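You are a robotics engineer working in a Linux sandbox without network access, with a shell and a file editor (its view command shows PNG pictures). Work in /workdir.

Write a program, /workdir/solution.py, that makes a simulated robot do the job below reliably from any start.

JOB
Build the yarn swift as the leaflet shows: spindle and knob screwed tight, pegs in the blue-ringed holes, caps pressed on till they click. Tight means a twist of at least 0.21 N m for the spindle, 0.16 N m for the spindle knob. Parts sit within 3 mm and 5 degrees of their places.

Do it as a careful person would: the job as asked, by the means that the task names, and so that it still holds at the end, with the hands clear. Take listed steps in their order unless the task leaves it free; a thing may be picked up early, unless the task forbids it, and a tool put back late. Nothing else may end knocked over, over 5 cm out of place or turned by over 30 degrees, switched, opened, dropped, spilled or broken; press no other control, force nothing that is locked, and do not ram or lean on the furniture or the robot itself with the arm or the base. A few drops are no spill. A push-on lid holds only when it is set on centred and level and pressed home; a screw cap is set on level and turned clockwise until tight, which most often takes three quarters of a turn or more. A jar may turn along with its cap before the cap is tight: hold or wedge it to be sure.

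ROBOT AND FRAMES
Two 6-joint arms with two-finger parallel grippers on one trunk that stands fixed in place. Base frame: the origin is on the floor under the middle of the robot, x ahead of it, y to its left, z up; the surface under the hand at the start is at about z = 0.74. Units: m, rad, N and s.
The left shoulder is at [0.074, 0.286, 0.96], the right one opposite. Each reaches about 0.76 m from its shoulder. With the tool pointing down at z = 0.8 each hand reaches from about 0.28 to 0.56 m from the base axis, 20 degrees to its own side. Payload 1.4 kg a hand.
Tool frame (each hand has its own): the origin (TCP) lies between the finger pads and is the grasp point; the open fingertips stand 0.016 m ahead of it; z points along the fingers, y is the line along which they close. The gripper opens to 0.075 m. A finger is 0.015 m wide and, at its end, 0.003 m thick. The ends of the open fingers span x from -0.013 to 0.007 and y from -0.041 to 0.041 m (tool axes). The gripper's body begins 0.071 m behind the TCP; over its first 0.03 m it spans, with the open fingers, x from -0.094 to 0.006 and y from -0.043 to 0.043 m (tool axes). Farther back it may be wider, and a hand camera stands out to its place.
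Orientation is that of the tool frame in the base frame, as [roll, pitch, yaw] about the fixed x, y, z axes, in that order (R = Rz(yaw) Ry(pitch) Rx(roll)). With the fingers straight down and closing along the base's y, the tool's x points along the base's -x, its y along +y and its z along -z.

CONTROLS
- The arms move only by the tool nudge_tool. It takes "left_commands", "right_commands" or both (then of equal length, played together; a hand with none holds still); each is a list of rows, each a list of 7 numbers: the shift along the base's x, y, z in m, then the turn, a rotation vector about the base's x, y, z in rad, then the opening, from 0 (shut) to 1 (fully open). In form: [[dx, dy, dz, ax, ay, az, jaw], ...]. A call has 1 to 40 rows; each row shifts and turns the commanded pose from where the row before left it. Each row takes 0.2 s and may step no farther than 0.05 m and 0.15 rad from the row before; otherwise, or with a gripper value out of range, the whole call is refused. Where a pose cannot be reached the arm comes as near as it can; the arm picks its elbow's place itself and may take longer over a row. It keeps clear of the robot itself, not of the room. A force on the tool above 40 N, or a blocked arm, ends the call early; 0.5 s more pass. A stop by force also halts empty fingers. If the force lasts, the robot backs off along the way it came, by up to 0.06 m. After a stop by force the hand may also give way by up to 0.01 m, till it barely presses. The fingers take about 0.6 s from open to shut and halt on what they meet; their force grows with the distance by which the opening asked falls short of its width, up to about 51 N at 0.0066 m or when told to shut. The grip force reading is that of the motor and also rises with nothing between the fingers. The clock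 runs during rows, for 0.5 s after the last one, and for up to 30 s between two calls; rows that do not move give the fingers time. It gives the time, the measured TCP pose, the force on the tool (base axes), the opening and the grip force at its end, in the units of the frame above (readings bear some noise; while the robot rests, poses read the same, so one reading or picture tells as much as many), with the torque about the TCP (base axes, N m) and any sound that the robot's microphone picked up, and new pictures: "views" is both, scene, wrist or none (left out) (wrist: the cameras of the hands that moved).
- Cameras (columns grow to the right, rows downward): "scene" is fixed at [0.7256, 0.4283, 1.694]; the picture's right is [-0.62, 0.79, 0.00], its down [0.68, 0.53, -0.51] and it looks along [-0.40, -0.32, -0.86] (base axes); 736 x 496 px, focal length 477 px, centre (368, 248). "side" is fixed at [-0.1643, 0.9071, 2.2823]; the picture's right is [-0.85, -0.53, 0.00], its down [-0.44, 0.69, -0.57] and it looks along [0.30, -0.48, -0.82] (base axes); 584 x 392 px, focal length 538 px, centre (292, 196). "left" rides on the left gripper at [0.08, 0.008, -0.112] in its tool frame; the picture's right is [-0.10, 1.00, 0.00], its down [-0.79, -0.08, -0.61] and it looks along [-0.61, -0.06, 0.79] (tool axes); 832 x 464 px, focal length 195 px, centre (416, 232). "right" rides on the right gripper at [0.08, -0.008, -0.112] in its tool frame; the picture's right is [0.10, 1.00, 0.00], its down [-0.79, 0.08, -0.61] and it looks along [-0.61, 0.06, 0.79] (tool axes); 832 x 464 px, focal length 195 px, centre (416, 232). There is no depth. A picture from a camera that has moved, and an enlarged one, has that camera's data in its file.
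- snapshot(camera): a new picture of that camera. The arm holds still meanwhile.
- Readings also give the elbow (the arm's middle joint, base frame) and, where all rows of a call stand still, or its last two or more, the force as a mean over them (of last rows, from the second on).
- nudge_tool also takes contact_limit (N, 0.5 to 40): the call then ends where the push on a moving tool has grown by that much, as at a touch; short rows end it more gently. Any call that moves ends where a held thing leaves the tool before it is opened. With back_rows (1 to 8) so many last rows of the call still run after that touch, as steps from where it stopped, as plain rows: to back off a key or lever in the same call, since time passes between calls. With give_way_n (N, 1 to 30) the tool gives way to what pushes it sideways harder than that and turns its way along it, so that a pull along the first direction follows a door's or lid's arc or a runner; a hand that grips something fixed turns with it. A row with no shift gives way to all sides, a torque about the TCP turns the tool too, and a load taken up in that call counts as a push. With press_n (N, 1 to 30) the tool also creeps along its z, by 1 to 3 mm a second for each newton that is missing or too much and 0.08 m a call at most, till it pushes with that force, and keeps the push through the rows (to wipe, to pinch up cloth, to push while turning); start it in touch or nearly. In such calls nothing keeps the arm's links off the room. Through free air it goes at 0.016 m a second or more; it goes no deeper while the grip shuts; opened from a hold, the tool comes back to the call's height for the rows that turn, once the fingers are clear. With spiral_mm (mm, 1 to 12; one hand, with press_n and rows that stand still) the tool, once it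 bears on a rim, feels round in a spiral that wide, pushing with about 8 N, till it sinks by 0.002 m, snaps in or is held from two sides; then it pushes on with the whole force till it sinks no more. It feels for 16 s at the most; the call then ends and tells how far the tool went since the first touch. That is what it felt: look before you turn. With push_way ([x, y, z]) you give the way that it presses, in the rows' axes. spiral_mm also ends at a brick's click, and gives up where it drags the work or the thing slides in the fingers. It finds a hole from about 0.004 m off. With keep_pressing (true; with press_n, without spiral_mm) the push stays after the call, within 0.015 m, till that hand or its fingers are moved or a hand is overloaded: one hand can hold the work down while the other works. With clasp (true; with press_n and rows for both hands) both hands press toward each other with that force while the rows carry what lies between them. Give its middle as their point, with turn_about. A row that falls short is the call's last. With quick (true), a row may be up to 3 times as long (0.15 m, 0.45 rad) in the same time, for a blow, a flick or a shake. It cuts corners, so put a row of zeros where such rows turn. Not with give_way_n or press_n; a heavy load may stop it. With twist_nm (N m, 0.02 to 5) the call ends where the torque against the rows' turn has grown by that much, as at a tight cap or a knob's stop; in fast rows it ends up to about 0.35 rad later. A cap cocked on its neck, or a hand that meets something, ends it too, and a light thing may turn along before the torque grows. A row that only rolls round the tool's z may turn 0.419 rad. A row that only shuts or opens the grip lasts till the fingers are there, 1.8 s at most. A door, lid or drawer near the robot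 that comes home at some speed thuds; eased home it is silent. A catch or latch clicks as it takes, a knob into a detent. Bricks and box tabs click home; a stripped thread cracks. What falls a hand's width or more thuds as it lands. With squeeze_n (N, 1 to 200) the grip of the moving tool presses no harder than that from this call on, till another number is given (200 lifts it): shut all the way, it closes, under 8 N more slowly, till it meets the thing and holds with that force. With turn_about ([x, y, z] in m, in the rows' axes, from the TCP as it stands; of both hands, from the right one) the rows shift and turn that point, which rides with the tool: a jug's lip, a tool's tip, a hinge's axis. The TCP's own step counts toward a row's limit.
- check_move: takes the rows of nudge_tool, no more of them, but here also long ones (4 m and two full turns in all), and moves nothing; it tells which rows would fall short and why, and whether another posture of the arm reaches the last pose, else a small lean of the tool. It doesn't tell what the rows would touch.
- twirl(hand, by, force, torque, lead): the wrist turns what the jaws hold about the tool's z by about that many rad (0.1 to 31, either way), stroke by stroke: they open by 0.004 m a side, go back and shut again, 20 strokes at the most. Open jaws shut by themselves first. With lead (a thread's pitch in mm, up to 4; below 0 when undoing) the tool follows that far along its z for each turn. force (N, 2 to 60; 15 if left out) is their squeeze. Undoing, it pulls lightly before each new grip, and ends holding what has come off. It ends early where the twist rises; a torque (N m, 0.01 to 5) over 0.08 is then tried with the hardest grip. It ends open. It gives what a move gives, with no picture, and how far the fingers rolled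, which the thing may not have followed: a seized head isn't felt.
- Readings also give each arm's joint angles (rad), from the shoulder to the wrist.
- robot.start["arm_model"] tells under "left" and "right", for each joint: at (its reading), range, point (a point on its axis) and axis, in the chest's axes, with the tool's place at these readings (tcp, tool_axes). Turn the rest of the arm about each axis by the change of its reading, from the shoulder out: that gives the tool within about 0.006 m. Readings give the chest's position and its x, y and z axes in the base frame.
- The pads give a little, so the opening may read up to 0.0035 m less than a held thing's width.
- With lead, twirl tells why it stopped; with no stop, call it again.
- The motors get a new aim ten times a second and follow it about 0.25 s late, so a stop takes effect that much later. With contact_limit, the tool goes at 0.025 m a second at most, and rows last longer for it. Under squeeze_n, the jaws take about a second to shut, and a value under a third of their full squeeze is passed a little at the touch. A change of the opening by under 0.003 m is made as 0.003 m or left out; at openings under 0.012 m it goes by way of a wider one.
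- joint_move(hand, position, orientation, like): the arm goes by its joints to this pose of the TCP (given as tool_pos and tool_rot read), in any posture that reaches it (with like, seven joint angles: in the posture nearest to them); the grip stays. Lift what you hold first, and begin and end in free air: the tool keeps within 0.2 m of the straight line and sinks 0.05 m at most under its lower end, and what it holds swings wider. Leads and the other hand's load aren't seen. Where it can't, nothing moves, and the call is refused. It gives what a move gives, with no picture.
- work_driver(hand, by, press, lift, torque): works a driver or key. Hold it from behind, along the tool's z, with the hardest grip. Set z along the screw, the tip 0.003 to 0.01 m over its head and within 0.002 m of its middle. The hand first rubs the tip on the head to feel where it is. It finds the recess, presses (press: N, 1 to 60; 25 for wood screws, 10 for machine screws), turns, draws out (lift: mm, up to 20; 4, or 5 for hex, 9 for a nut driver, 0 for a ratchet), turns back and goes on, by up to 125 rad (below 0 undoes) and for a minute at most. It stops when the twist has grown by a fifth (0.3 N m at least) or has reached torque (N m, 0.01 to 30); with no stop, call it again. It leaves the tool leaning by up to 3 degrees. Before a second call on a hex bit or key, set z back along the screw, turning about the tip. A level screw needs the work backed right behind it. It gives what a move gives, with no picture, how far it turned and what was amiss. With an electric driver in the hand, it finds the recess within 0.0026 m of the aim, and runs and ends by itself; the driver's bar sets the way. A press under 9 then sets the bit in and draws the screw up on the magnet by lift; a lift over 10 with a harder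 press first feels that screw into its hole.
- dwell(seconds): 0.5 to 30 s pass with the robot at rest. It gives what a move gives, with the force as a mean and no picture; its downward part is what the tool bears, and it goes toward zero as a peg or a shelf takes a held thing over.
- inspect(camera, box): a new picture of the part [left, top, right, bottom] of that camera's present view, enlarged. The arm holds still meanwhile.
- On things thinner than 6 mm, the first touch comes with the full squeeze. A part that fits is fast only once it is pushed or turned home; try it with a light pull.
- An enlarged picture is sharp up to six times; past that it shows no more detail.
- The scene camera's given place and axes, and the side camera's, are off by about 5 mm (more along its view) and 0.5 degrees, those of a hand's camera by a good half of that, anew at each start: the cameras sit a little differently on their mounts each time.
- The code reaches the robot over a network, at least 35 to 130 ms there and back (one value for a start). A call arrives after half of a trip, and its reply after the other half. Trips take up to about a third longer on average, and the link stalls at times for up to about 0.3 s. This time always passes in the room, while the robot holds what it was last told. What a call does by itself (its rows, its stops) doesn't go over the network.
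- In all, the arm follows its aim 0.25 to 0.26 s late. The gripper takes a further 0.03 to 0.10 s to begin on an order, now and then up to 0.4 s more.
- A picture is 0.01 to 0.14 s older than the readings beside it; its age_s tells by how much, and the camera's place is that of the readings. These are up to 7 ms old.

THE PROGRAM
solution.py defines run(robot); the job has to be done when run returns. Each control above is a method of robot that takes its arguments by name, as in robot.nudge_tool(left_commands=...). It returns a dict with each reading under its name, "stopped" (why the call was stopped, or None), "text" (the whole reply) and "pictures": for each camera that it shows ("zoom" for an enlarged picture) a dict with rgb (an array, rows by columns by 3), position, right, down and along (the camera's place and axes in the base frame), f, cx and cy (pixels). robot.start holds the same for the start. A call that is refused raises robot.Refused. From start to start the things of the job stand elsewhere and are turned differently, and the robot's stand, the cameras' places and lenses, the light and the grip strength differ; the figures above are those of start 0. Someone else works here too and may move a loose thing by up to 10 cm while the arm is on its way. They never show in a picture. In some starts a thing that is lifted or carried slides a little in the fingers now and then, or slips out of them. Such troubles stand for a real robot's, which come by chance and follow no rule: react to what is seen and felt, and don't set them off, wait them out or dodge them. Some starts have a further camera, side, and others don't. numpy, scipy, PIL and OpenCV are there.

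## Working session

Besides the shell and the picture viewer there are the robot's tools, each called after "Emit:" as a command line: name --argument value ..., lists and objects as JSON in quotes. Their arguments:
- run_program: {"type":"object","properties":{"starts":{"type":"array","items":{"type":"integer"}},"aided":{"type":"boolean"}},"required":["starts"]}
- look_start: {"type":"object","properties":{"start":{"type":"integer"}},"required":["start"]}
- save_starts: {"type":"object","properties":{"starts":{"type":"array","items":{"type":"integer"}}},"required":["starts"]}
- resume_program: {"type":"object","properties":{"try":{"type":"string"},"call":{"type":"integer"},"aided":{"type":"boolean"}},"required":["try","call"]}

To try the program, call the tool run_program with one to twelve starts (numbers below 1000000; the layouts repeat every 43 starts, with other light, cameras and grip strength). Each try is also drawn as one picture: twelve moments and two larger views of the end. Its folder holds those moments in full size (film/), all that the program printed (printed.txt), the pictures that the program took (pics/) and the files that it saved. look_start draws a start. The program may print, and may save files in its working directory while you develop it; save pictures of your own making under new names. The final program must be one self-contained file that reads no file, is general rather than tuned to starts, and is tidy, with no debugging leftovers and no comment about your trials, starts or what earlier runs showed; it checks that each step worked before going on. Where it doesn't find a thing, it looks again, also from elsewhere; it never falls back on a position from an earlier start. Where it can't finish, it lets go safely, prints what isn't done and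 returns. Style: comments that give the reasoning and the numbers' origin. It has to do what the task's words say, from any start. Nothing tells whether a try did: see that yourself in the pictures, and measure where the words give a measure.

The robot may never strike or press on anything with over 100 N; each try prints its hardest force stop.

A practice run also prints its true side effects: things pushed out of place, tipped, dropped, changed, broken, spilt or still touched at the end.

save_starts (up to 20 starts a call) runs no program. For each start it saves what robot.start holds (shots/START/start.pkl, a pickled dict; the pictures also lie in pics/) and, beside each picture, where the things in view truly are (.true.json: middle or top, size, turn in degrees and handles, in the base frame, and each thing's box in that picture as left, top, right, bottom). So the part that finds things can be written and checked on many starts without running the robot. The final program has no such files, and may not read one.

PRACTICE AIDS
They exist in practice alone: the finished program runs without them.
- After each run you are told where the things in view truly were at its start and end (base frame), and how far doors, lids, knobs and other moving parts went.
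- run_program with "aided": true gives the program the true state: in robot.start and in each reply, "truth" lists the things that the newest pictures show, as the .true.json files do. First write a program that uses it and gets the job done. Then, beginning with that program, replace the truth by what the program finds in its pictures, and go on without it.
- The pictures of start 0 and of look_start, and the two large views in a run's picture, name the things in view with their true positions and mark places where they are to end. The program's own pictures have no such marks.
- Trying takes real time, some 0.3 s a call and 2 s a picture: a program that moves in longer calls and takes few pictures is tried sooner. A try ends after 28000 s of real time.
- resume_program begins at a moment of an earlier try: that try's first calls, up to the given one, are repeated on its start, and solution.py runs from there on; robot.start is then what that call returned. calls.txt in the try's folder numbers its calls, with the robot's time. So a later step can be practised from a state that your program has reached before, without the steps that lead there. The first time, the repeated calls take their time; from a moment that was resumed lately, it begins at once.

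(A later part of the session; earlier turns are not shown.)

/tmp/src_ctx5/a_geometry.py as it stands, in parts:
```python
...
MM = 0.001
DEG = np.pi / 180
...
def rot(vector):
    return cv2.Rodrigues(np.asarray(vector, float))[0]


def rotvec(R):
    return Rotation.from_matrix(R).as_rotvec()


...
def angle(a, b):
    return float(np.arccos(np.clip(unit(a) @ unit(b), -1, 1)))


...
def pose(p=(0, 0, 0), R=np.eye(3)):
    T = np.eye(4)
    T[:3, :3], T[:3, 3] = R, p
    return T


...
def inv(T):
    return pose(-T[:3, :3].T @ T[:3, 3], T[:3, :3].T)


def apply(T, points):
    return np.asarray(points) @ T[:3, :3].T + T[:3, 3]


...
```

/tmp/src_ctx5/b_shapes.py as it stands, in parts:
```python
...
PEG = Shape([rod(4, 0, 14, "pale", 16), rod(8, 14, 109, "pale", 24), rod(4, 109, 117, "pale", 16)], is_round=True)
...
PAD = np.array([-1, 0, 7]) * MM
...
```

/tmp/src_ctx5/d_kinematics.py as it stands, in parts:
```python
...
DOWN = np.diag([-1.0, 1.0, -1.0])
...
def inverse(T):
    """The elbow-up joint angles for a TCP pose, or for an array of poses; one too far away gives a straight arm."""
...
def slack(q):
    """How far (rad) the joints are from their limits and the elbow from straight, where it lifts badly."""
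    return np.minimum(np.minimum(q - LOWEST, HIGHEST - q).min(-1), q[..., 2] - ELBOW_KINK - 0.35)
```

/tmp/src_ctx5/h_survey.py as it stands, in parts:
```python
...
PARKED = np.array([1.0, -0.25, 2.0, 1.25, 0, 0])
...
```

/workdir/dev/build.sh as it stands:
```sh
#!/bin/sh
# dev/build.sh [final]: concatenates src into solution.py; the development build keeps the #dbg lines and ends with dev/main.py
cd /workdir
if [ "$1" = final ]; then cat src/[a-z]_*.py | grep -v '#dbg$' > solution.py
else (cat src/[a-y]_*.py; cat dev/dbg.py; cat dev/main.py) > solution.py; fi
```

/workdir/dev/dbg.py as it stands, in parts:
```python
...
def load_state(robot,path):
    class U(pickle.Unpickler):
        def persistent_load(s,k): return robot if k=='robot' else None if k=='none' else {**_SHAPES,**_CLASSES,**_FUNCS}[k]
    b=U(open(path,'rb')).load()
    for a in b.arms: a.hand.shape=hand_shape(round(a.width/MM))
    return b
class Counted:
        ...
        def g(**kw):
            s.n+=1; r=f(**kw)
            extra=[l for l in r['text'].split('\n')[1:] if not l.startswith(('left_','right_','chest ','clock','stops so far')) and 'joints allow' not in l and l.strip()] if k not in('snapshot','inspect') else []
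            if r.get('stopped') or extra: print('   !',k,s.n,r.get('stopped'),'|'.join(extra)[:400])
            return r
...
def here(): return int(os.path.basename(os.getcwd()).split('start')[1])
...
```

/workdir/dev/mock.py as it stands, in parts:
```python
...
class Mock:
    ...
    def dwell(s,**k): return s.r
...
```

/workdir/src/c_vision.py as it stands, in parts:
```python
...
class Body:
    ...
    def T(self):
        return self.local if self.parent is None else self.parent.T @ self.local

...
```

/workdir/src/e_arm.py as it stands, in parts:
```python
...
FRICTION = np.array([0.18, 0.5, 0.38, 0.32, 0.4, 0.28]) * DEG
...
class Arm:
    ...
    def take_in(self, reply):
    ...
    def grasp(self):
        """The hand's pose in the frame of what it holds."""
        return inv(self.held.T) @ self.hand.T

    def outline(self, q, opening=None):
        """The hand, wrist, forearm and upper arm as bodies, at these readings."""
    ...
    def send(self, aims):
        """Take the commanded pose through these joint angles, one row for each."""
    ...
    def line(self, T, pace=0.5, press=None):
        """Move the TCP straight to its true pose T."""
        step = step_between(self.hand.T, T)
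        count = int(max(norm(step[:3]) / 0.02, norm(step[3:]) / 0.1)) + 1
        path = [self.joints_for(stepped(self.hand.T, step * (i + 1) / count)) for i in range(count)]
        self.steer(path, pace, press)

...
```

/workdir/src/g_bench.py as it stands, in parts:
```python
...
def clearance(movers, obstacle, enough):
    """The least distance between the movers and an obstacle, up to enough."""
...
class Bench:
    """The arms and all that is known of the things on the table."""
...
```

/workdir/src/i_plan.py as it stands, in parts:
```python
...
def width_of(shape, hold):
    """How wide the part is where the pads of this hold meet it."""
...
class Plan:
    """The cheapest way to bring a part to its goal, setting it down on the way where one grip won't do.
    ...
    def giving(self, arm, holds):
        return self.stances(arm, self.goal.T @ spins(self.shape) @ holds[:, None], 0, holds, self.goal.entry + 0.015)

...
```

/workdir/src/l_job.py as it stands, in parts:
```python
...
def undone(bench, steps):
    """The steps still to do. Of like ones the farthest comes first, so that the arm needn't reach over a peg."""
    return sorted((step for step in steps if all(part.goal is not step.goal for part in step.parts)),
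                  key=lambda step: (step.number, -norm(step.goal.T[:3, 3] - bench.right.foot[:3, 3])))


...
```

```bash
cd /workdir && cat /tmp/z.py; cat dev/lib.py dev/util.py dev/relook.py; python /tmp/z.py 1 2 027_8:76,77,86,87,105,106
```

```text
import sys; sys.path.insert(0,'/workdir/dev')
from util import *
# usage: z.py scale cols run:n,n,n[w] ...
ims=[]
for a in sys.argv[3:]:
    d,ns=a.split(':'); d=d.replace('_','_start')
    for n in ns.split(','):
        im=np.array(Image.open(glob.glob(f'/workdir/runs/{d}/s{int(n.rstrip("w")):03d}_*.jpg')[0])); im=im[:,:832] if n.endswith('w') else im[:,-832:]
        im=im.copy(); cv2.putText(im,f'{d[-2:]}:{n}',(5,30),0,1,(255,255,0),2); ims.append(im)
montage(ims,int(sys.argv[2]),scale=float(sys.argv[1]))
import glob,sys,os,json,pickle,time
sys.path.insert(0,'/workdir/dev')
from util import montage,loadpic,planeview
for _f in sorted(glob.glob('/workdir/src/[a-y]_*.py'))+['/workdir/dev/dbg.py']: exec(compile(open(_f).read(),_f,'exec'))
SH={'pale swift foot':PALE_FOOT,'dark swift foot':DARK_FOOT,'pale swift arm':PALE_ARM,'dark swift arm':DARK_ARM,'spindle':SPINDLE,'nylon bush':BUSH,'spindle knob':KNOB,'skein peg':PEG,'peg cap':CAP,'peg rack':RACK,'bar rest':REST}
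def truthlist(s):
    out={}
    for f in glob.glob(f'/workdir/shots/{s}/pics/*.true.json'):
        for t in json.load(open(f))['things']: out[t['name'],tuple(t['centre'])]=t
    return list(out.values())
def truebodies(things,flatonly=True):
    B=[]
    for t in things:
        if t['name'] not in SH or (t['tilt']>1 and flatonly): continue
        yaw=(t['yaw']+(90 if t['name'] in('peg rack','bar rest') else 0))*DEG
        B.append(Body(t['name'],SH[t['name']],flat([*t['centre'][:2],t['foot_top_z'][0]],yaw)))
    have={b.name:b for b in B}
    if 'peg rack' in have and 'bar rest' not in have: B.append(Body('bar rest',REST,shifted(have['peg rack'].T,[.04,.67,0])))
    if 'bar rest' in have and 'peg rack' not in have: B.append(Body('peg rack',RACK,shifted(have['bar rest'].T,[-.04,-.67,0])))
    return B
def wire(picture,bodies,k=1,col=(255,0,0),im=None):
    if im is None: im=cv2.resize(picture.rgb.clip(0,255).astype(np.uint8),None,fx=k,fy=k,interpolation=cv2.INTER_CUBIC)
    for b in bodies:
        eye=apply(inv(b.T),picture.camera.p)
        for so in b.shape.solids:
            f=so.height(eye)>0;a_,b_=f[so.face_a],f[so.face_b]
            for i in np.flatnonzero((a_!=b_)|(a_&so.sharp)):
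                P=apply(b.T,[so.starts[i],so.ends[i]])
                if ((P-picture.camera.p)@picture.camera.axis).min()<0.01:continue
                u=np.round((picture.project(P)*k-0.5)*16).clip(-1e6,1e6).astype(int)
                cv2.line(im,tuple(u[0]),tuple(u[1]),col,1,cv2.LINE_AA,4)
    return im
NAMES={'pale foot':'pale swift foot','dark foot':'dark swift foot','pale arm':'pale swift arm','dark arm':'dark swift arm','spindle':'spindle','bush':'nylon bush','knob':'spindle knob','peg':'skein peg','cap':'peg cap','rack':'peg rack','rest':'bar rest'}
def report(b,s,lim=4):
    TL=truthlist(s%43)
    if not TL: return
    TB={t.name:t for t in truebodies(TL)}; sh=b.things[0].p-TB['bar rest'].p-[.16,-.335,0]
    for x in b.things[1:]:
        tr=[t for t in TL if t['name']==NAMES.get(x.name)]
        if not tr: continue
        t=min(tr,key=lambda t:norm(x.middle-sh-t['centre'])); e=(x.middle-sh-t['centre'])*1000; ti=angle(x.axis,Z)/DEG
        if norm(e)>lim or abs(ti-t['tilt'])>8: print(f"[{x.name} {e.round().astype(int)} {ti:.0f}/{t['tilt']}]",end=' ')
    print('things',len(b.things))
import json,pickle,glob,numpy as np,cv2
from PIL import Image
def loadpic(path):
    d=json.load(open(path[:-4]+'.json'))
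    for k in ('position','right','down','along'): d[k]=np.array(d[k],float)
    d['rgb']=np.array(Image.open(path).convert('RGB'))
    return d
def proj(p,X):
    X=np.asarray(X,float)-p['position']
    z=X@p['along']
    return np.stack([p['cx']+p['f']*(X@p['right'])/z,p['cy']+p['f']*(X@p['down'])/z],-1)
def ortho(p,z,x0,x1,y0,y1,res):
    xs=np.arange(x1,x0,-res);ys=np.arange(y1,y0,-res)
    X=np.stack(np.broadcast_arrays(xs[:,None],ys[None,:],z),-1)
    uv=(proj(p,X)-0.5).astype(np.float32)
    return cv2.remap(p['rgb'],uv[...,0],uv[...,1],cv2.INTER_LINEAR)
def montage(ims,n,out='/tmp/m.png',scale=1):
    H=max(i.shape[0] for i in ims);W=max(i.shape[1] for i in ims)
    M=np.zeros((H*((len(ims)+n-1)//n),W*n,3),np.uint8)
    for i,im in enumerate(ims): M[(i//n)*H:(i//n)*H+im.shape[0],(i%n)*W:(i%n)*W+im.shape[1]]=im
    if scale!=1: M=cv2.resize(M,None,fx=scale,fy=scale,interpolation=cv2.INTER_AREA)
    Image.fromarray(M).save(out)
def planeview(p,o,a,b,ha,hb,res=0.0001,grid=0.005):
    o,a,b=map(lambda v:np.array(v,float),(o,a,b))
    us=np.arange(-ha,ha,res);vs=np.arange(-hb,hb,res)
    X=o+us[None,:,None]*a+vs[:,None,None]*b
    uv=(proj(p,X)-0.5).astype(np.float32)
    im=cv2.remap(p['rgb'],uv[...,0],uv[...,1],cv2.INTER_CUBIC)
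    for k in range(-100,100):
        i=int(round((k*grid+ha)/res)); j=int(round((k*grid+hb)/res))
        c=(255,0,0) if k==0 else (255,0,255) if k%2==0 else (0,0,255)
        if 0<=i<im.shape[1]: im[::6,i]=c
        if 0<=j<im.shape[0]: im[j,::6]=c
    return im
exec(open('/workdir/dev/lib.py').read())
def pairs(d):
    """(call number, side, wide file, zoom file) of all looks of a run."""
    files=sorted(glob.glob(d+'/pics/*.png'),key=lambda f:int(os.path.basename(f).split('_')[0]))
    files=[f for f in files if not os.path.basename(f).startswith('000')]
    calls=[l.split() for l in open(d+'/calls.txt') if l.split()[-1] in('snapshot','inspect')]
    assert len(calls)==len(files),(len(calls),len(files))
    return [(int(c[0]),os.path.basename(f)[:-4].split('_')[1],f,g) for c,f,g in zip(calls,files,files[1:]) if 'zoom' in g and 'zoom' not in f]
class Stub:
    def __init__(s): s.n=0
    def snapshot(s,camera): return {'pictures':{camera:s.wide}}
    def inspect(s,camera,box): return {'pictures':{'zoom':s.zoom}}
def goto(b,pair,width=None):
    _,side,f,g=pair; a=getattr(b,side); b.robot=Stub(); b.robot.wide,b.robot.zoom=loadpic(f),loadpic(g)
    T=camera_pose(b.robot.wide)@inv(a.mount)
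    a.take_in({side+'_tool_pos':T[:3,3],side+'_tool_rot':Rotation.from_matrix(T[:3,:3]).as_euler('xyz'),side+'_grip_width':a.width if width is None else width,'text':''})
    return a
def state(d,name):
    b=load_state(None,f'{d}/{name}.pkl'); return b,[p for p in pairs(d) if p[0]>b.ncalls]
```

View /tmp/m.png

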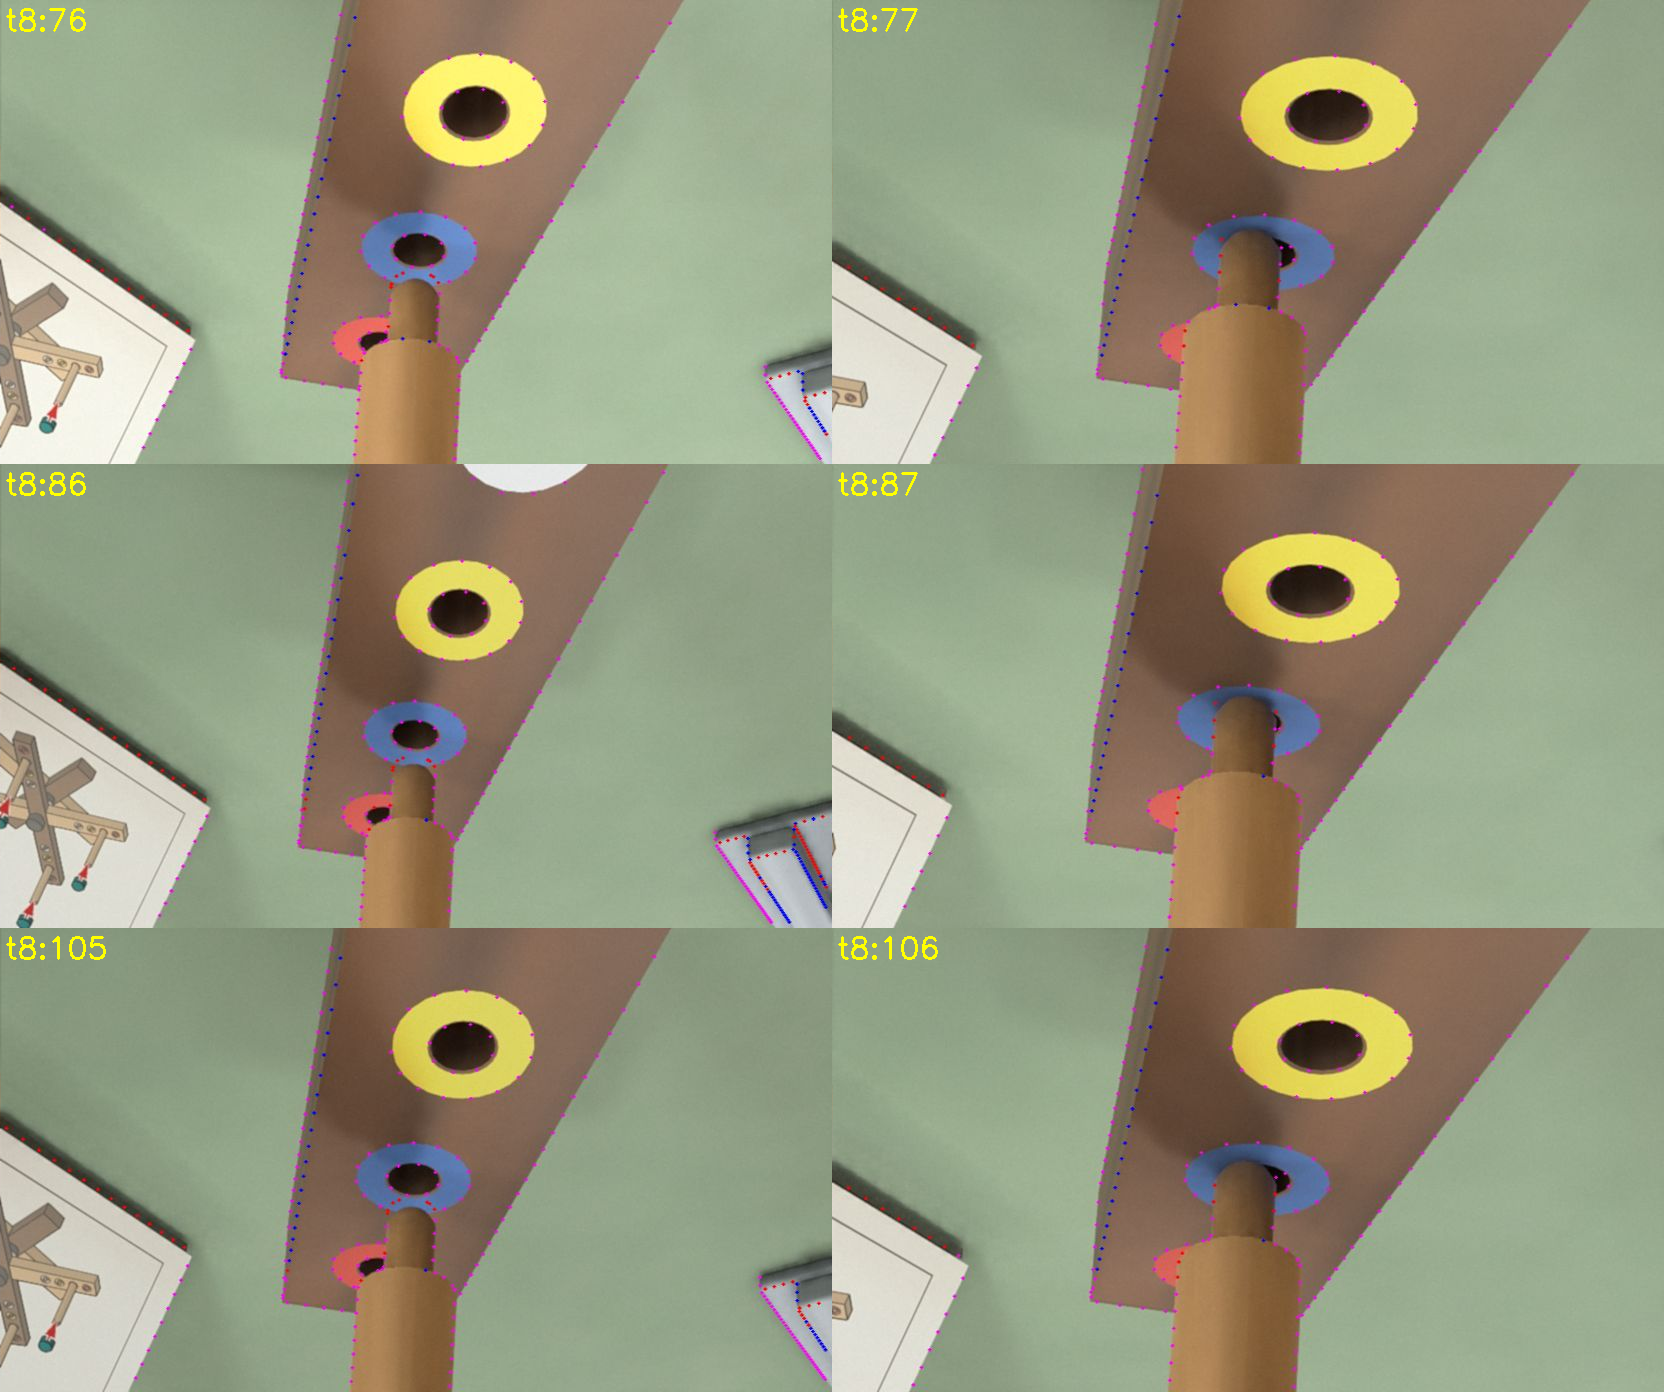

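```bash
cd /workdir && ls runs/027_start8 | grep -v "^s[0-9]" | head -50; sed -n 600,612p runs/027_start8/calls.txt | cut -c1-300
```

```text
calls.txt
crash.pkl
film
film.png
hover102.pkl
hover256.pkl
hover319.pkl
hover364.pkl
hover402.pkl
hover56.pkl
hover570.pkl
pics
printed.txt
solution.py
step0_0.pkl
step1_0.pkl
step2_0.pkl
step3_0.pkl
step4_0.pkl
step5_0.pkl
step6_0.pkl
step7_0.pkl
step7_1.pkl
step7_10.pkl
step7_11.pkl
step7_12.pkl
step7_13.pkl
step7_14.pkl
step7_15.pkl
step7_2.pkl
step7_3.pkl
step7_4.pkl
step7_5.pkl
step7_6.pkl
step7_7.pkl
step7_8.pkl
step7_9.pkl
600 956.2 s nudge_tool
601 957.0 s nudge_tool
602 958.3 s nudge_tool
603 959.1 s nudge_tool
604 959.8 s nudge_tool
605 961.4 s nudge_tool
606 962.1 s nudge_tool
607 962.2 s snapshot
608 962.3 s inspect
609 964.3 s nudge_tool
610 964.3 s snapshot
611 964.4 s inspect
612 965.6 s nudge_tool
```

```bash
cd /workdir && cat > /tmp/a.py <<'E'
exec(open('/workdir/dev/lib.py').read())
for d,n in (('027_start1','step8_1'),('027_start8','step7_2'),('027_start6','step7_4')):
    b=load_state(None,f'runs/{d}/{n}.pkl'); k=b.kit; arm=b.right
    step=undone(b,b.steps)[0]; body=arm.held
    print(d,body.name,'goal',step.goal.T[:3,3],'tilt',angle(step.goal.T[:3,2],Z)/DEG,'grasp',arm.grasp[:3,3]/MM,rotvec(arm.grasp[:3,:3]@DOWN.T)/DEG,'mishaps',len(arm.mishaps))
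    print(' width',width_of(PEG,arm.grasp), apply(arm.grasp,PAD)/MM)
    plan=Plan(b,body,step.goal); g=plan.giving(arm,arm.grasp[None]); print(g.costs[0])
    for s in range(24):
        if g.costs[0,s]<np.inf:
            low=g.low[0,s]; op=g.widths[0]+0.008
            print(s,[(o.name,round(clearance(arm.outline(low,op)[:3],o,0.01)/MM,1)) for o in g.obstacles if clearance(arm.outline(low,op)[:3],o,0.01)<0.01])
E
OMP_NUM_THREADS=1 python /tmp/a.py
```

```text
027_start1 peg goal [0.41 0.13 0.8 ] tilt 0.21646721757927945 grasp [ 0.54  0.04 65.05] [  0.   -26.68   0.  ] mishaps 0
 width 0.016 [ 4.58  0.04 59.25]
[inf inf inf inf inf inf inf inf inf inf inf inf inf inf inf inf inf inf inf inf inf inf inf inf]
027_start8 peg goal [0.47 0.18 0.79] tilt 3.1040161220999365 grasp [-2.04 -1.94 64.79] [ 13.36 -39.99  35.9 ] mishaps 2
 width 0.016 [ 2.24  1.33 60.2 ]
[inf inf inf inf inf inf inf inf inf inf inf inf inf inf inf inf inf inf inf inf inf inf inf inf]
027_start6 peg goal [0.49 0.09 0.8 ] tilt 0.7231955823587478 grasp [ 4.27 -0.84 80.26] [ -0.53 -24.47  -3.24] mishaps 6
 width 0.016 [ 8.08 -1.04 74.3 ]
[inf inf inf inf inf inf inf inf inf inf inf inf inf inf inf inf inf inf inf inf inf inf inf inf]
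```

```bash
cd /workdir && awk '/== step2_0/{p=1} /== step2_9/{p=0} p' runs/027_start7/printed.txt | cut -c1-220; awk '/== step9_0/{p=1} /== step9_3/{p=0} p' runs/027_start7/printed.txt | cut -c1-220
```

```text
== step2_0 call 80 t 134 cpu 67
plan spindle 21.7 stops 50 [('l', 32, 44, 9.2), ('l', np.int64(32), 5, 1.7), ('l', 56, 45, 3.1), ('l', 56, 60, 1.7)]
examine spindle 0.92 (-0.3 -0.4 0.1 | -0.2 -0.3 -0.2) tilt 105
[14] examine spindle 0.88 (0.1 -0.0 0.2 | -0.1 0.5 -0.3) tilt 106
[15] at grip (3.0 -0.4 3.2 | -0.4 -0.3 0.2) width 30.4
AMISS (-1.0 4.8 -20.8 | 2.2 1.0 0.1)
[16] spindle 0.95/205 in hand (-0.3 -1.5 1.5 | 0.7 0.0 -0.6) plan spindle 9.3 stops 50 [('l', 0, 5, 1.5), ('l', 56, 45, 3.1), ('l', 56, 60, 1.7)]
AMISS (-3.7 0.2 -10.8 | 1.3 0.8 0.0)
[17] spindle 0.76/216 in hand (0.7 0.4 0.6 | -2.2 0.3 -0.4) set down (2.0 -0.6 5.6 | -0.0 -0.5 0.1)
AMISS (2.6 -2.0 8.9 | -0.2 -0.6 0.1)
plan spindle 10.4 stops 50 [('l', 56, 58, 5.7), ('l', 56, 60, 1.7)]
examine spindle 0.33 (-10.0 0.3 -10.1 | -114.3 88.1 99.6) tilt 10
[18] LOST spindle
== step2_1 call 102 t 166 cpu 73
seek spindle
spindle 0.84
== step2_2 call 106 t 169 cpu 76
plan spindle 7.8 stops 0 [('l', 56, 44, 3.1), ('l', 56, 60, 1.7)]
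examine spindle 0.62 (0.1 0.4 -1.0 | 1.2 3.0 0.3) tilt 101
[19] examine spindle 0.64 (-11.5 5.2 1.2 | 5.9 -0.6 173.5) tilt 104
[20] plan spindle 17.1 stops 20 [('l', 6, 1, 0.6), ('l', np.int64(6), 0, 0.4), ('l', 10, 30, 1.6), ('l', np.int64(10), 55, 4.9), ('l', 49, 15, 0.3), ('l', 49, 15, 0.3)]
examine spindle 0.72 (10.8 -5.3 5.6 | 60.6 123.0 -36.8) tilt 113
[21] plan spindle 8.6 stops 20 [('l', 56, 53, 3.8), ('l', 56, 60, 1.7)]
examine spindle 0.68 (-10.2 4.6 -5.7 | -15.2 -2.4 168.5) tilt 105
[22] plan spindle 17.1 stops 20 [('l', 6, 0, 0.6), ('l', np.int64(6), 0, 0.4), ('l', 10, 30, 1.6), ('l', np.int64(10), 55, 4.9), ('l', 49, 15, 0.3), ('l', 49, 15, 0.3)]
examine spindle 0.69 (9.6 -4.5 5.8 | 62.9 120.3 -42.5) tilt 113
[23] plan spindle 7.7 stops 20 [('l', 55, 53, 2.9), ('l', 55, 60, 1.8)]
examine spindle 0.67 (-7.2 3.9 -6.3 | -19.4 -5.1 170.9) tilt 102
[24] plan spindle 17.1 stops 20 [('l', 6, 3, 0.6), ('l', np.int64(6), 0, 0.4), ('l', 10, 30, 1.6), ('l', np.int64(10), 55, 4.9), ('l', 49, 15, 0.3), ('l', 49, 15, 0.3)]
examine spindle 0.47 (13.0 -6.9 -0.3 | 64.1 139.2 -36.6) tilt 100
[25] LOST spindle
== step2_3 call 127 t 199 cpu 86
seek spindle
spindle 0.81
== step2_4 call 131 t 201 cpu 89
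Starting the step anew: no grip brings the spindle to its place
== step2_5 call 131 t 201 cpu 95
Starting the step anew: no grip brings the spindle to its place
== step2_6 call 133 t 216 cpu 102
seek spindle
spindle 0.78
== step2_7 call 136 t 216 cpu 104
plan spindle 7.8 stops 0 [('l', 56, 44, 3.1), ('l', 56, 60, 1.7)]
examine spindle 0.65 (0.4 -0.4 -0.6 | 0.9 2.4 0.0) tilt 101
[26] examine spindle 0.65 (-11.9 5.4 0.9 | 3.5 0.6 175.0) tilt 103
[27] plan spindle 15.6 stops 20 [('l', 6, 2, 0.5), ('l', np.int64(6), 0, 1.4), ('l', 23, 45, 1.4), ('l', np.int64(23), 40, 2.8), ('l', 49, 15, 0.3), ('l', 49, 15, 0.3)]
examine spindle 0.68 (10.3 -4.5 5.1 | 59.6 127.3 -30.2) tilt 113
[28] plan spindle 8.3 stops 20 [('l', 56, 53, 3.5), ('l', 56, 60, 1.7)]
examine spindle 0.57 (-8.8 3.6 -5.0 | -12.3 1.3 170.6) tilt 105
[29] plan spindle 15.7 stops 20 [('l', 6, 0, 0.6), ('l', np.int64(6), 0, 1.4), ('l', 23, 45, 1.4), ('l', np.int64(23), 40, 2.8), ('l', 49, 15, 0.3), ('l', 49, 15, 0.3)]
examine spindle 0.75 (9.0 -4.1 4.8 | 62.2 124.0 -35.3) tilt 112
[30] plan spindle 7.2 stops 20 [('l', 55, 52, 2.4), ('l', 55, 60, 1.8)]
examine spindle 0.64 (0.0 0.5 -5.4 | 2.0 5.8 0.8) tilt 105
[31] plan spindle 8.2 stops 20 [('l', 56, 45, 3.5), ('l', 56, 60, 1.7)]
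examine spindle 0.71 (-12.7 5.4 1.5 | -3.0 -9.6 172.3) tilt 106
[32] plan spindle 15.7 stops 20 [('l', 6, 1, 0.6), ('l', np.int64(6), 0, 1.4), ('l', 23, 45, 1.4), ('l', np.int64(23), 40, 2.8), ('l', 49, 15, 0.3), ('l', 49, 15, 0.3)]
examine spindle 0.70 (12.7 -6.1 5.2 | 58.5 123.2 -35.1) tilt 113
[33] plan spindle 8.3 stops 20 [('l', 56, 53, 3.6), ('l', 56, 60, 1.7)]
examine spindle 0.68 (-8.3 4.3 -6.6 | -20.4 -9.3 170.4) tilt 103
[34] plan spindle 15.7 stops 20 [('l', 6, 2, 0.6), ('l', np.int64(6), 0, 1.4), ('l', 23, 45, 1.4), ('l', np.int64(23), 40, 2.8), ('l', 49, 15, 0.3), ('l', 49, 15, 0.3)]
examine spindle 0.67 (8.0 -3.6 7.3 | 59.7 126.3 -34.0) tilt 113
[35] plan spindle 8.3 stops 20 [('l', 56, 53, 3.6), ('l', 56, 60, 1.7)]
examine spindle 0.72 (-7.0 3.1 -7.6 | -20.2 -7.0 168.8) tilt 103
[36] plan spindle 15.7 stops 20 [('l', 6, 2, 0.6), ('l', np.int64(6), 0, 1.4), ('l', 23, 45, 1.4), ('l', np.int64(23), 40, 2.8), ('l', 49, 15, 0.3), ('l', 49, 15, 0.3)]
examine spindle 0.45 (13.8 -6.9 -0.2 | 64.1 136.8 -43.8) tilt 99
[37] LOST spindle
== step2_8 call 172 t 273 cpu 119
seek spindle
spindle 0.83
== step9_0 call 1077 t 1465 cpu 240
plan peg 3.7 stops 0 [('r', 17, 15, 0.4), ('r', 17, 15, 0.3)]
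examine peg 0.94 (1.6 -0.5 -0.6 | -0.1 -0.7 -0.0) tilt 1
[191] examine peg 0.95 (0.5 -0.0 -0.7 | -0.1 0.1 -0.1) tilt 1
[192] at grip (-0.2 0.1 -0.7 | 0.1 0.1 0.1) width 14.4
[193] peg 0.89/122 in hand (1.2 -0.4 -0.6 | 0.1 0.0 0.0) plan peg 0.3 stops 0 [('r', 0, 15, 0.3)]
== hover1090 call 1090 t 1482 cpu 242
[194] peg 0.95/110 in hand (1.3 0.8 -0.4 | -0.9 0.1 0.2) miss (0.6 4.1 17.1 | 2.1 -0.0 -0.0)
[195] peg 0.84/122 in hand (1.2 -0.0 -0.3 | 0.4 0.1 0.2) miss (0.7 -2.3 -1.5 | -0.7 0.1 0.0)
[196] peg 0.83/121 in hand (1.2 0.2 -0.0 | -0.2 0.1 0.2) miss (-0.1 -2.4 -3.0 | 0.0 -0.1 0.0)
[197] peg 0.87/119 in hand (1.2 0.1 0.1 | -0.0 0.2 0.2) miss (-0.4 -0.0 2.9 | 0.3 0.1 -0.0)
15:(0.3 0.1 14.1) 12:(0.4 1.1 12.3) 9:(-0.5 -1.3 7.6) 1:(-1.0 -2.2 -2.0) 0:(-0.2 -0.5 -0.8) [198] peg 0.86/117 in hand (1.2 0.4 0.3 | -0.3 0.1 0.2) LEFT 0.1
[199]  SEATED? peg (2.0 3.3 1.1 | 2.3 -1.1 -0.0)
== step9_1 call 1116 t 1501 cpu 245
plan peg 3.5 stops 0 [('l', 53, 14, 0.3), ('l', 53, 15, 0.3)]
examine peg 0.82 (-1.3 -4.7 -1.8 | -2.6 0.8 -0.0) tilt 1
[200] examine peg 0.87 (2.0 -2.2 -1.1 | -0.2 -0.2 -0.0) tilt 1
[201] at grip (-0.6 0.6 -0.8 | 0.2 0.2 0.1) width 14.4
[202] peg 0.88/33 in hand (0.1 -0.6 -2.6 | 1.0 -0.1 -0.2) plan peg 0.3 stops 0 [('l', 0, 16, 0.3)]
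== hover1130 call 1130 t 1521 cpu 247
[203] peg 0.71/56 peg 0.62/21 in hand (0.2 -1.1 -1.6 | 1.8 -0.1 -0.1) miss (-0.0 -0.2 12.8 | 1.1 0.8 -0.0)
[204] peg 0.64/70 peg 0.53/19 [205] peg 0.75/84 peg 0.53/19 in hand (0.4 -11.8 18.5 | -10.2 0.6 0.4) miss (3.4 -5.8 -21.6 | -8.3 -5.2 0.0)
[206] peg 0.59/115 [207] peg 0.61/122 peg 0.65/17 in hand (-0.4 6.3 1.0 | -4.7 -0.5 -0.5) miss (3.2 -4.8 2.0 | -4.0 -1.9 0.0)
[208] peg 0.78/147 in hand (0.2 0.4 -1.7 | -0.6 -0.1 -0.1) miss (1.2 1.2 2.0 | -0.0 -1.1 0.0)
15:(0.4 0.9 14.2) 12:(-0.7 -0.3 11.5) 9:(0.2 0.4 8.6) 1:(-0.2 0.2 -1.9) 0:(-0.2 0.3 -2.4) [209] peg 0.77/140 in hand (0.4 -1.9 -0.7 | 1.4 -0.1 -0.1) LEFT -3.2
   ! nudge_tool 1153 None heard: thud
[210] dark arm 0.68/343 peg 0.10/147 peg 0.58/24 [211] dark arm 0.68/343 peg 0.10/147 peg 0.62/24 LOST peg
== step9_2 call 1155 t 1546 cpu 257
seek peg




Starting the step anew: the peg wasn't found
```

```bash
cd /workdir && cp dev/main.py /tmp/main_full.py && cat > dev/main.py <<'E'
def run(robot):
    b=Bench(Counted(robot)); a=b.right; log=[]; rng=np.random.default_rng(here())
    def rec(tag): log.append((tag,a.aim.copy(),a.q.copy(),a.reply['clock'],np.array(a.reply['right_force']),np.array(a.reply['right_joint angles']),np.array(a.reply['right_tool_pos'])))
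    b.left.run([PARKED],1.0)
    rec('start')
    for pi,(reach,lean) in enumerate(((0.33,10),(0.48,30),(0.58,45),(0.63,50))):
        T=a.foot@pose(R=rot(Z*0.35))@pose([reach,0,-0.02],rot(-Y*lean*DEG)@DOWN)
        q=inverse(inv(a.foot)@T); print(q/DEG,slack(q))
        a.run([q],1.0); rec(f'go{pi}')
        way=np.ones(6)
        for i in range(60):
            way=np.where(rng.random(6)<0.15,-way,way); way=np.where(np.abs(a.aim-q)>2*DEG,-np.sign(a.aim-q),way)
            d=way*rng.choice([0,0.1,0.2,0.3,0.5,0.9],6)*DEG
            n=1 if i<30 else 4
            a.send([a.aim+d*(k+1)/n for k in range(n)]); rec(f'p{pi}n{n}')
            if i%10==9:
                a.take_in(b.robot.dwell(seconds=1.5)); rec(f'p{pi}dwell')
        for i in range(6):
            c=q+rng.normal(0,0.7,6)*DEG
            amps=[1.0,0.85,0.7,0.6,0.5,0.4,0.3,0.2,0.1]
            a.send([c+(-1)**k*m*1.6*FRICTION for k,m in enumerate(amps) for _ in range(1+i%2)]+[c]); rec(f'p{pi}dither{1+i%2}')
    pickle.dump(log,open('log.pkl','wb'))
E
sh dev/build.sh
```

```text
(no output)
```

Emit:
run_program --starts '[8,1]' --aided true

```text
start 8: the program ran to its end; ended at 395 s after 293 calls; force stops 0; side effects: none; picture: runs/028_start8/film.png
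truly, at the start (base frame, m): pale swift foot middle [0.351, 0.142, 0.759], turned 8.0 degrees; dark swift foot middle [0.37, 0.475, 0.768], turned 0.0 degrees; nylon bush middle [0.211, -0.177, 0.754], turned 162.0 degrees; pale swift arm middle [0.425, 0.621, 0.759], turned -154.0 degrees; dark swift arm middle [0.37, 0.403, 0.766], turned 0.0 degrees; skein peg middle [0.44, -0.12, 0.808], turned -90.0 degrees; skein peg middle [0.44, -0.17, 0.808], turned -90.0 degrees; skein peg middle [0.44, -0.22, 0.808], turned -90.0 degrees; skein peg middle [0.44, -0.27, 0.808], turned -90.0 degrees; spindle middle [0.339, -0.277, 0.759], turned -48.0 degrees; spindle knob middle [0.221, -0.304, 0.755], turned 31.0 degrees; peg cap middle [0.37, -0.125, 0.758], turned -90.0 degrees; peg cap middle [0.481, -0.19, 0.754], turned 80.0 degrees; peg cap middle [0.362, -0.334, 0.75], turned -48.0 degrees; peg cap middle [0.324, -0.179, 0.758], turned 163.0 degrees; bar rest middle [0.37, 0.475, 0.748], turned -90.0 degrees
truly, at the end (base frame, m): pale swift foot middle [0.351, 0.142, 0.759], turned 8.0 degrees; dark swift foot middle [0.37, 0.475, 0.768], turned 0.0 degrees; nylon bush middle [0.211, -0.177, 0.754], turned 162.0 degrees; pale swift arm middle [0.425, 0.621, 0.759], turned -154.0 degrees; dark swift arm middle [0.37, 0.403, 0.766], turned 0.0 degrees; skein peg middle [0.44, -0.12, 0.808], turned -90.0 degrees; skein peg middle [0.44, -0.17, 0.808], turned -90.0 degrees; skein peg middle [0.44, -0.22, 0.808], turned -90.0 degrees; skein peg middle [0.44, -0.27, 0.808], turned -90.0 degrees; spindle middle [0.339, -0.277, 0.759], turned -48.0 degrees; spindle knob middle [0.221, -0.304, 0.755], turned 31.0 degrees; peg cap middle [0.37, -0.125, 0.758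], turned -90.0 degrees; peg cap middle [0.481, -0.19, 0.754], turned 80.0 degrees; peg cap middle [0.362, -0.334, 0.75], turned -48.0 degrees; peg cap middle [0.324, -0.179, 0.758], turned 163.0 degrees; yarn swift leaflet middle [0.704, 0.031, 0.873], turned -96.0 degrees
[20.05 13.49 97.57 58.95  0.    0.  ] 0.5061530784657706
[20.05 28.65 79.9  41.44  0.    0.  ] 0.8042649326758508
[20.05 39.99 68.49 26.52 -0.    0.  ] 0.6049999619566068
[20.05 49.85 54.27 25.88  0.    0.  ] 0.3569443393545991

start 1: the program ran to its end; ended at 421 s after 293 calls; force stops 0; side effects: none; picture: runs/028_start1/film.png
truly, at the start (base frame, m): pale swift foot middle [0.515, 0.04, 0.759], turned -90.0 degrees; dark swift foot middle [0.52, 0.375, 0.768], turned 0.0 degrees; nylon bush middle [0.372, -0.186, 0.752], turned 0.0 degrees; pale swift arm middle [0.52, 0.447, 0.766], turned 0.0 degrees; dark swift arm middle [0.52, 0.303, 0.766], turned 0.0 degrees; skein peg middle [0.59, -0.22, 0.808], turned -90.0 degrees; skein peg middle [0.59, -0.27, 0.808], turned -90.0 degrees; skein peg middle [0.59, -0.32, 0.808], turned -90.0 degrees; skein peg middle [0.59, -0.37, 0.808], turned -90.0 degrees; spindle middle [0.444, -0.422, 0.752], turned 100.0 degrees; spindle knob middle [0.375, -0.443, 0.751], turned -171.0 degrees; peg cap middle [0.465, -0.278, 0.758], turned 30.0 degrees; peg cap middle [0.538, -0.284, 0.758], turned -61.0 degrees; peg cap middle [0.543, -0.406, 0.755], turned 133.0 degrees; peg cap middle [0.397, -0.271, 0.758], turned -2.0 degrees; peg rack middle [0.48, -0.295, 0.752], turned -90.0 degrees
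truly, at the end (base frame, m): pale swift foot middle [0.515, 0.04, 0.759], turned -90.0 degrees; dark swift foot middle [0.52, 0.375, 0.768], turned 0.0 degrees; nylon bush middle [0.372, -0.186, 0.752], turned 0.0 degrees; pale swift arm middle [0.52, 0.447, 0.766], turned 0.0 degrees; dark swift arm middle [0.52, 0.303, 0.766], turned 0.0 degrees; skein peg middle [0.59, -0.22, 0.808], turned -90.0 degrees; skein peg middle [0.59, -0.27, 0.808], turned -90.0 degrees; skein peg middle [0.59, -0.32, 0.808], turned -90.0 degrees; skein peg middle [0.59, -0.37, 0.808], turned -90.0 degrees; spindle middle [0.444, -0.422, 0.752], turned 100.0 degrees; spindle knob middle [0.375, -0.443, 0.751], turned -171.0 degrees; peg cap middle [0.465, -0.278, 0.758], turned 30.0 degrees; peg cap middle [0.538, -0.284, 0.758], turned -61.0 degrees; peg cap middle [0.543, -0.406, 0.755], turned 133.0 degrees; peg cap middle [0.397, -0.271, 0.758], turned -2.0 degrees; yarn swift leaflet middle [0.838, -0.018, 0.873], turned -109.0 degrees
[20.05 13.49 97.57 58.95  0.    0.  ] 0.5061530784657706
[20.05 28.65 79.9  41.44  0.    0.  ] 0.8042649326758508
[20.05 39.99 68.49 26.52 -0.    0.  ] 0.6049999619566068
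[20.05 49.85 54.27 25.88  0.    0.  ] 0.35694433935460046
```

```bash
cd /workdir && cat > /tmp/plot.py <<'E'
import numpy as np,cv2,pickle,sys
from PIL import Image
DEG=np.pi/180
def panel(series,w=420,h=200,lo=None,hi=None,title='',marks=()):
    im=np.full((h,w,3),255,np.uint8); allv=np.concatenate([s for s,_ in series]); lo=allv.min() if lo is None else lo; hi=allv.max() if hi is None else hi
    Y=lambda v:int(h-5-(v-lo)/(hi-lo+1e-9)*(h-10))
    for g in np.arange(np.ceil(lo*2)/2,hi,0.5): cv2.line(im,(0,Y(g)),(w,Y(g)),(225,225,225) if abs(g)>1e-6 else (120,120,120),1)
    for s,c in series:
        P=np.array([(int(5+i*(w-10)/(len(s)-1)),Y(v)) for i,v in enumerate(s)]); cv2.polylines(im,[P],False,c,1,cv2.LINE_AA)
        for p in P: cv2.circle(im,tuple(map(int,p)),1,c,-1)
    cv2.putText(im,title,(5,15),0,0.5,(0,0,0),1); return im
if __name__=='__main__':
    L=pickle.load(open(sys.argv[1],'rb')); rows=[]
    for j in range(6):
        row=[]
        for p in range(4):
            S=[l for l in L if l[0].startswith(f'p{p}') or l[0]==f'go{p}']; a=np.array([l[1][j] for l in S])/DEG; q=np.array([l[2][j] for l in S])/DEG
            row.append(panel([(a-a[0],(255,0,0)),(q-a[0],(0,0,255)),((a-q),(0,160,0))],lo=-3.5,hi=3.5,title=f'j{j+1} p{p}'))
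        rows.append(np.hstack(row))
    Image.fromarray(np.vstack(rows)).save('/tmp/m.png')
E
python /tmp/plot.py runs/028_start8/log.pkl
```

```text
(no output)
```

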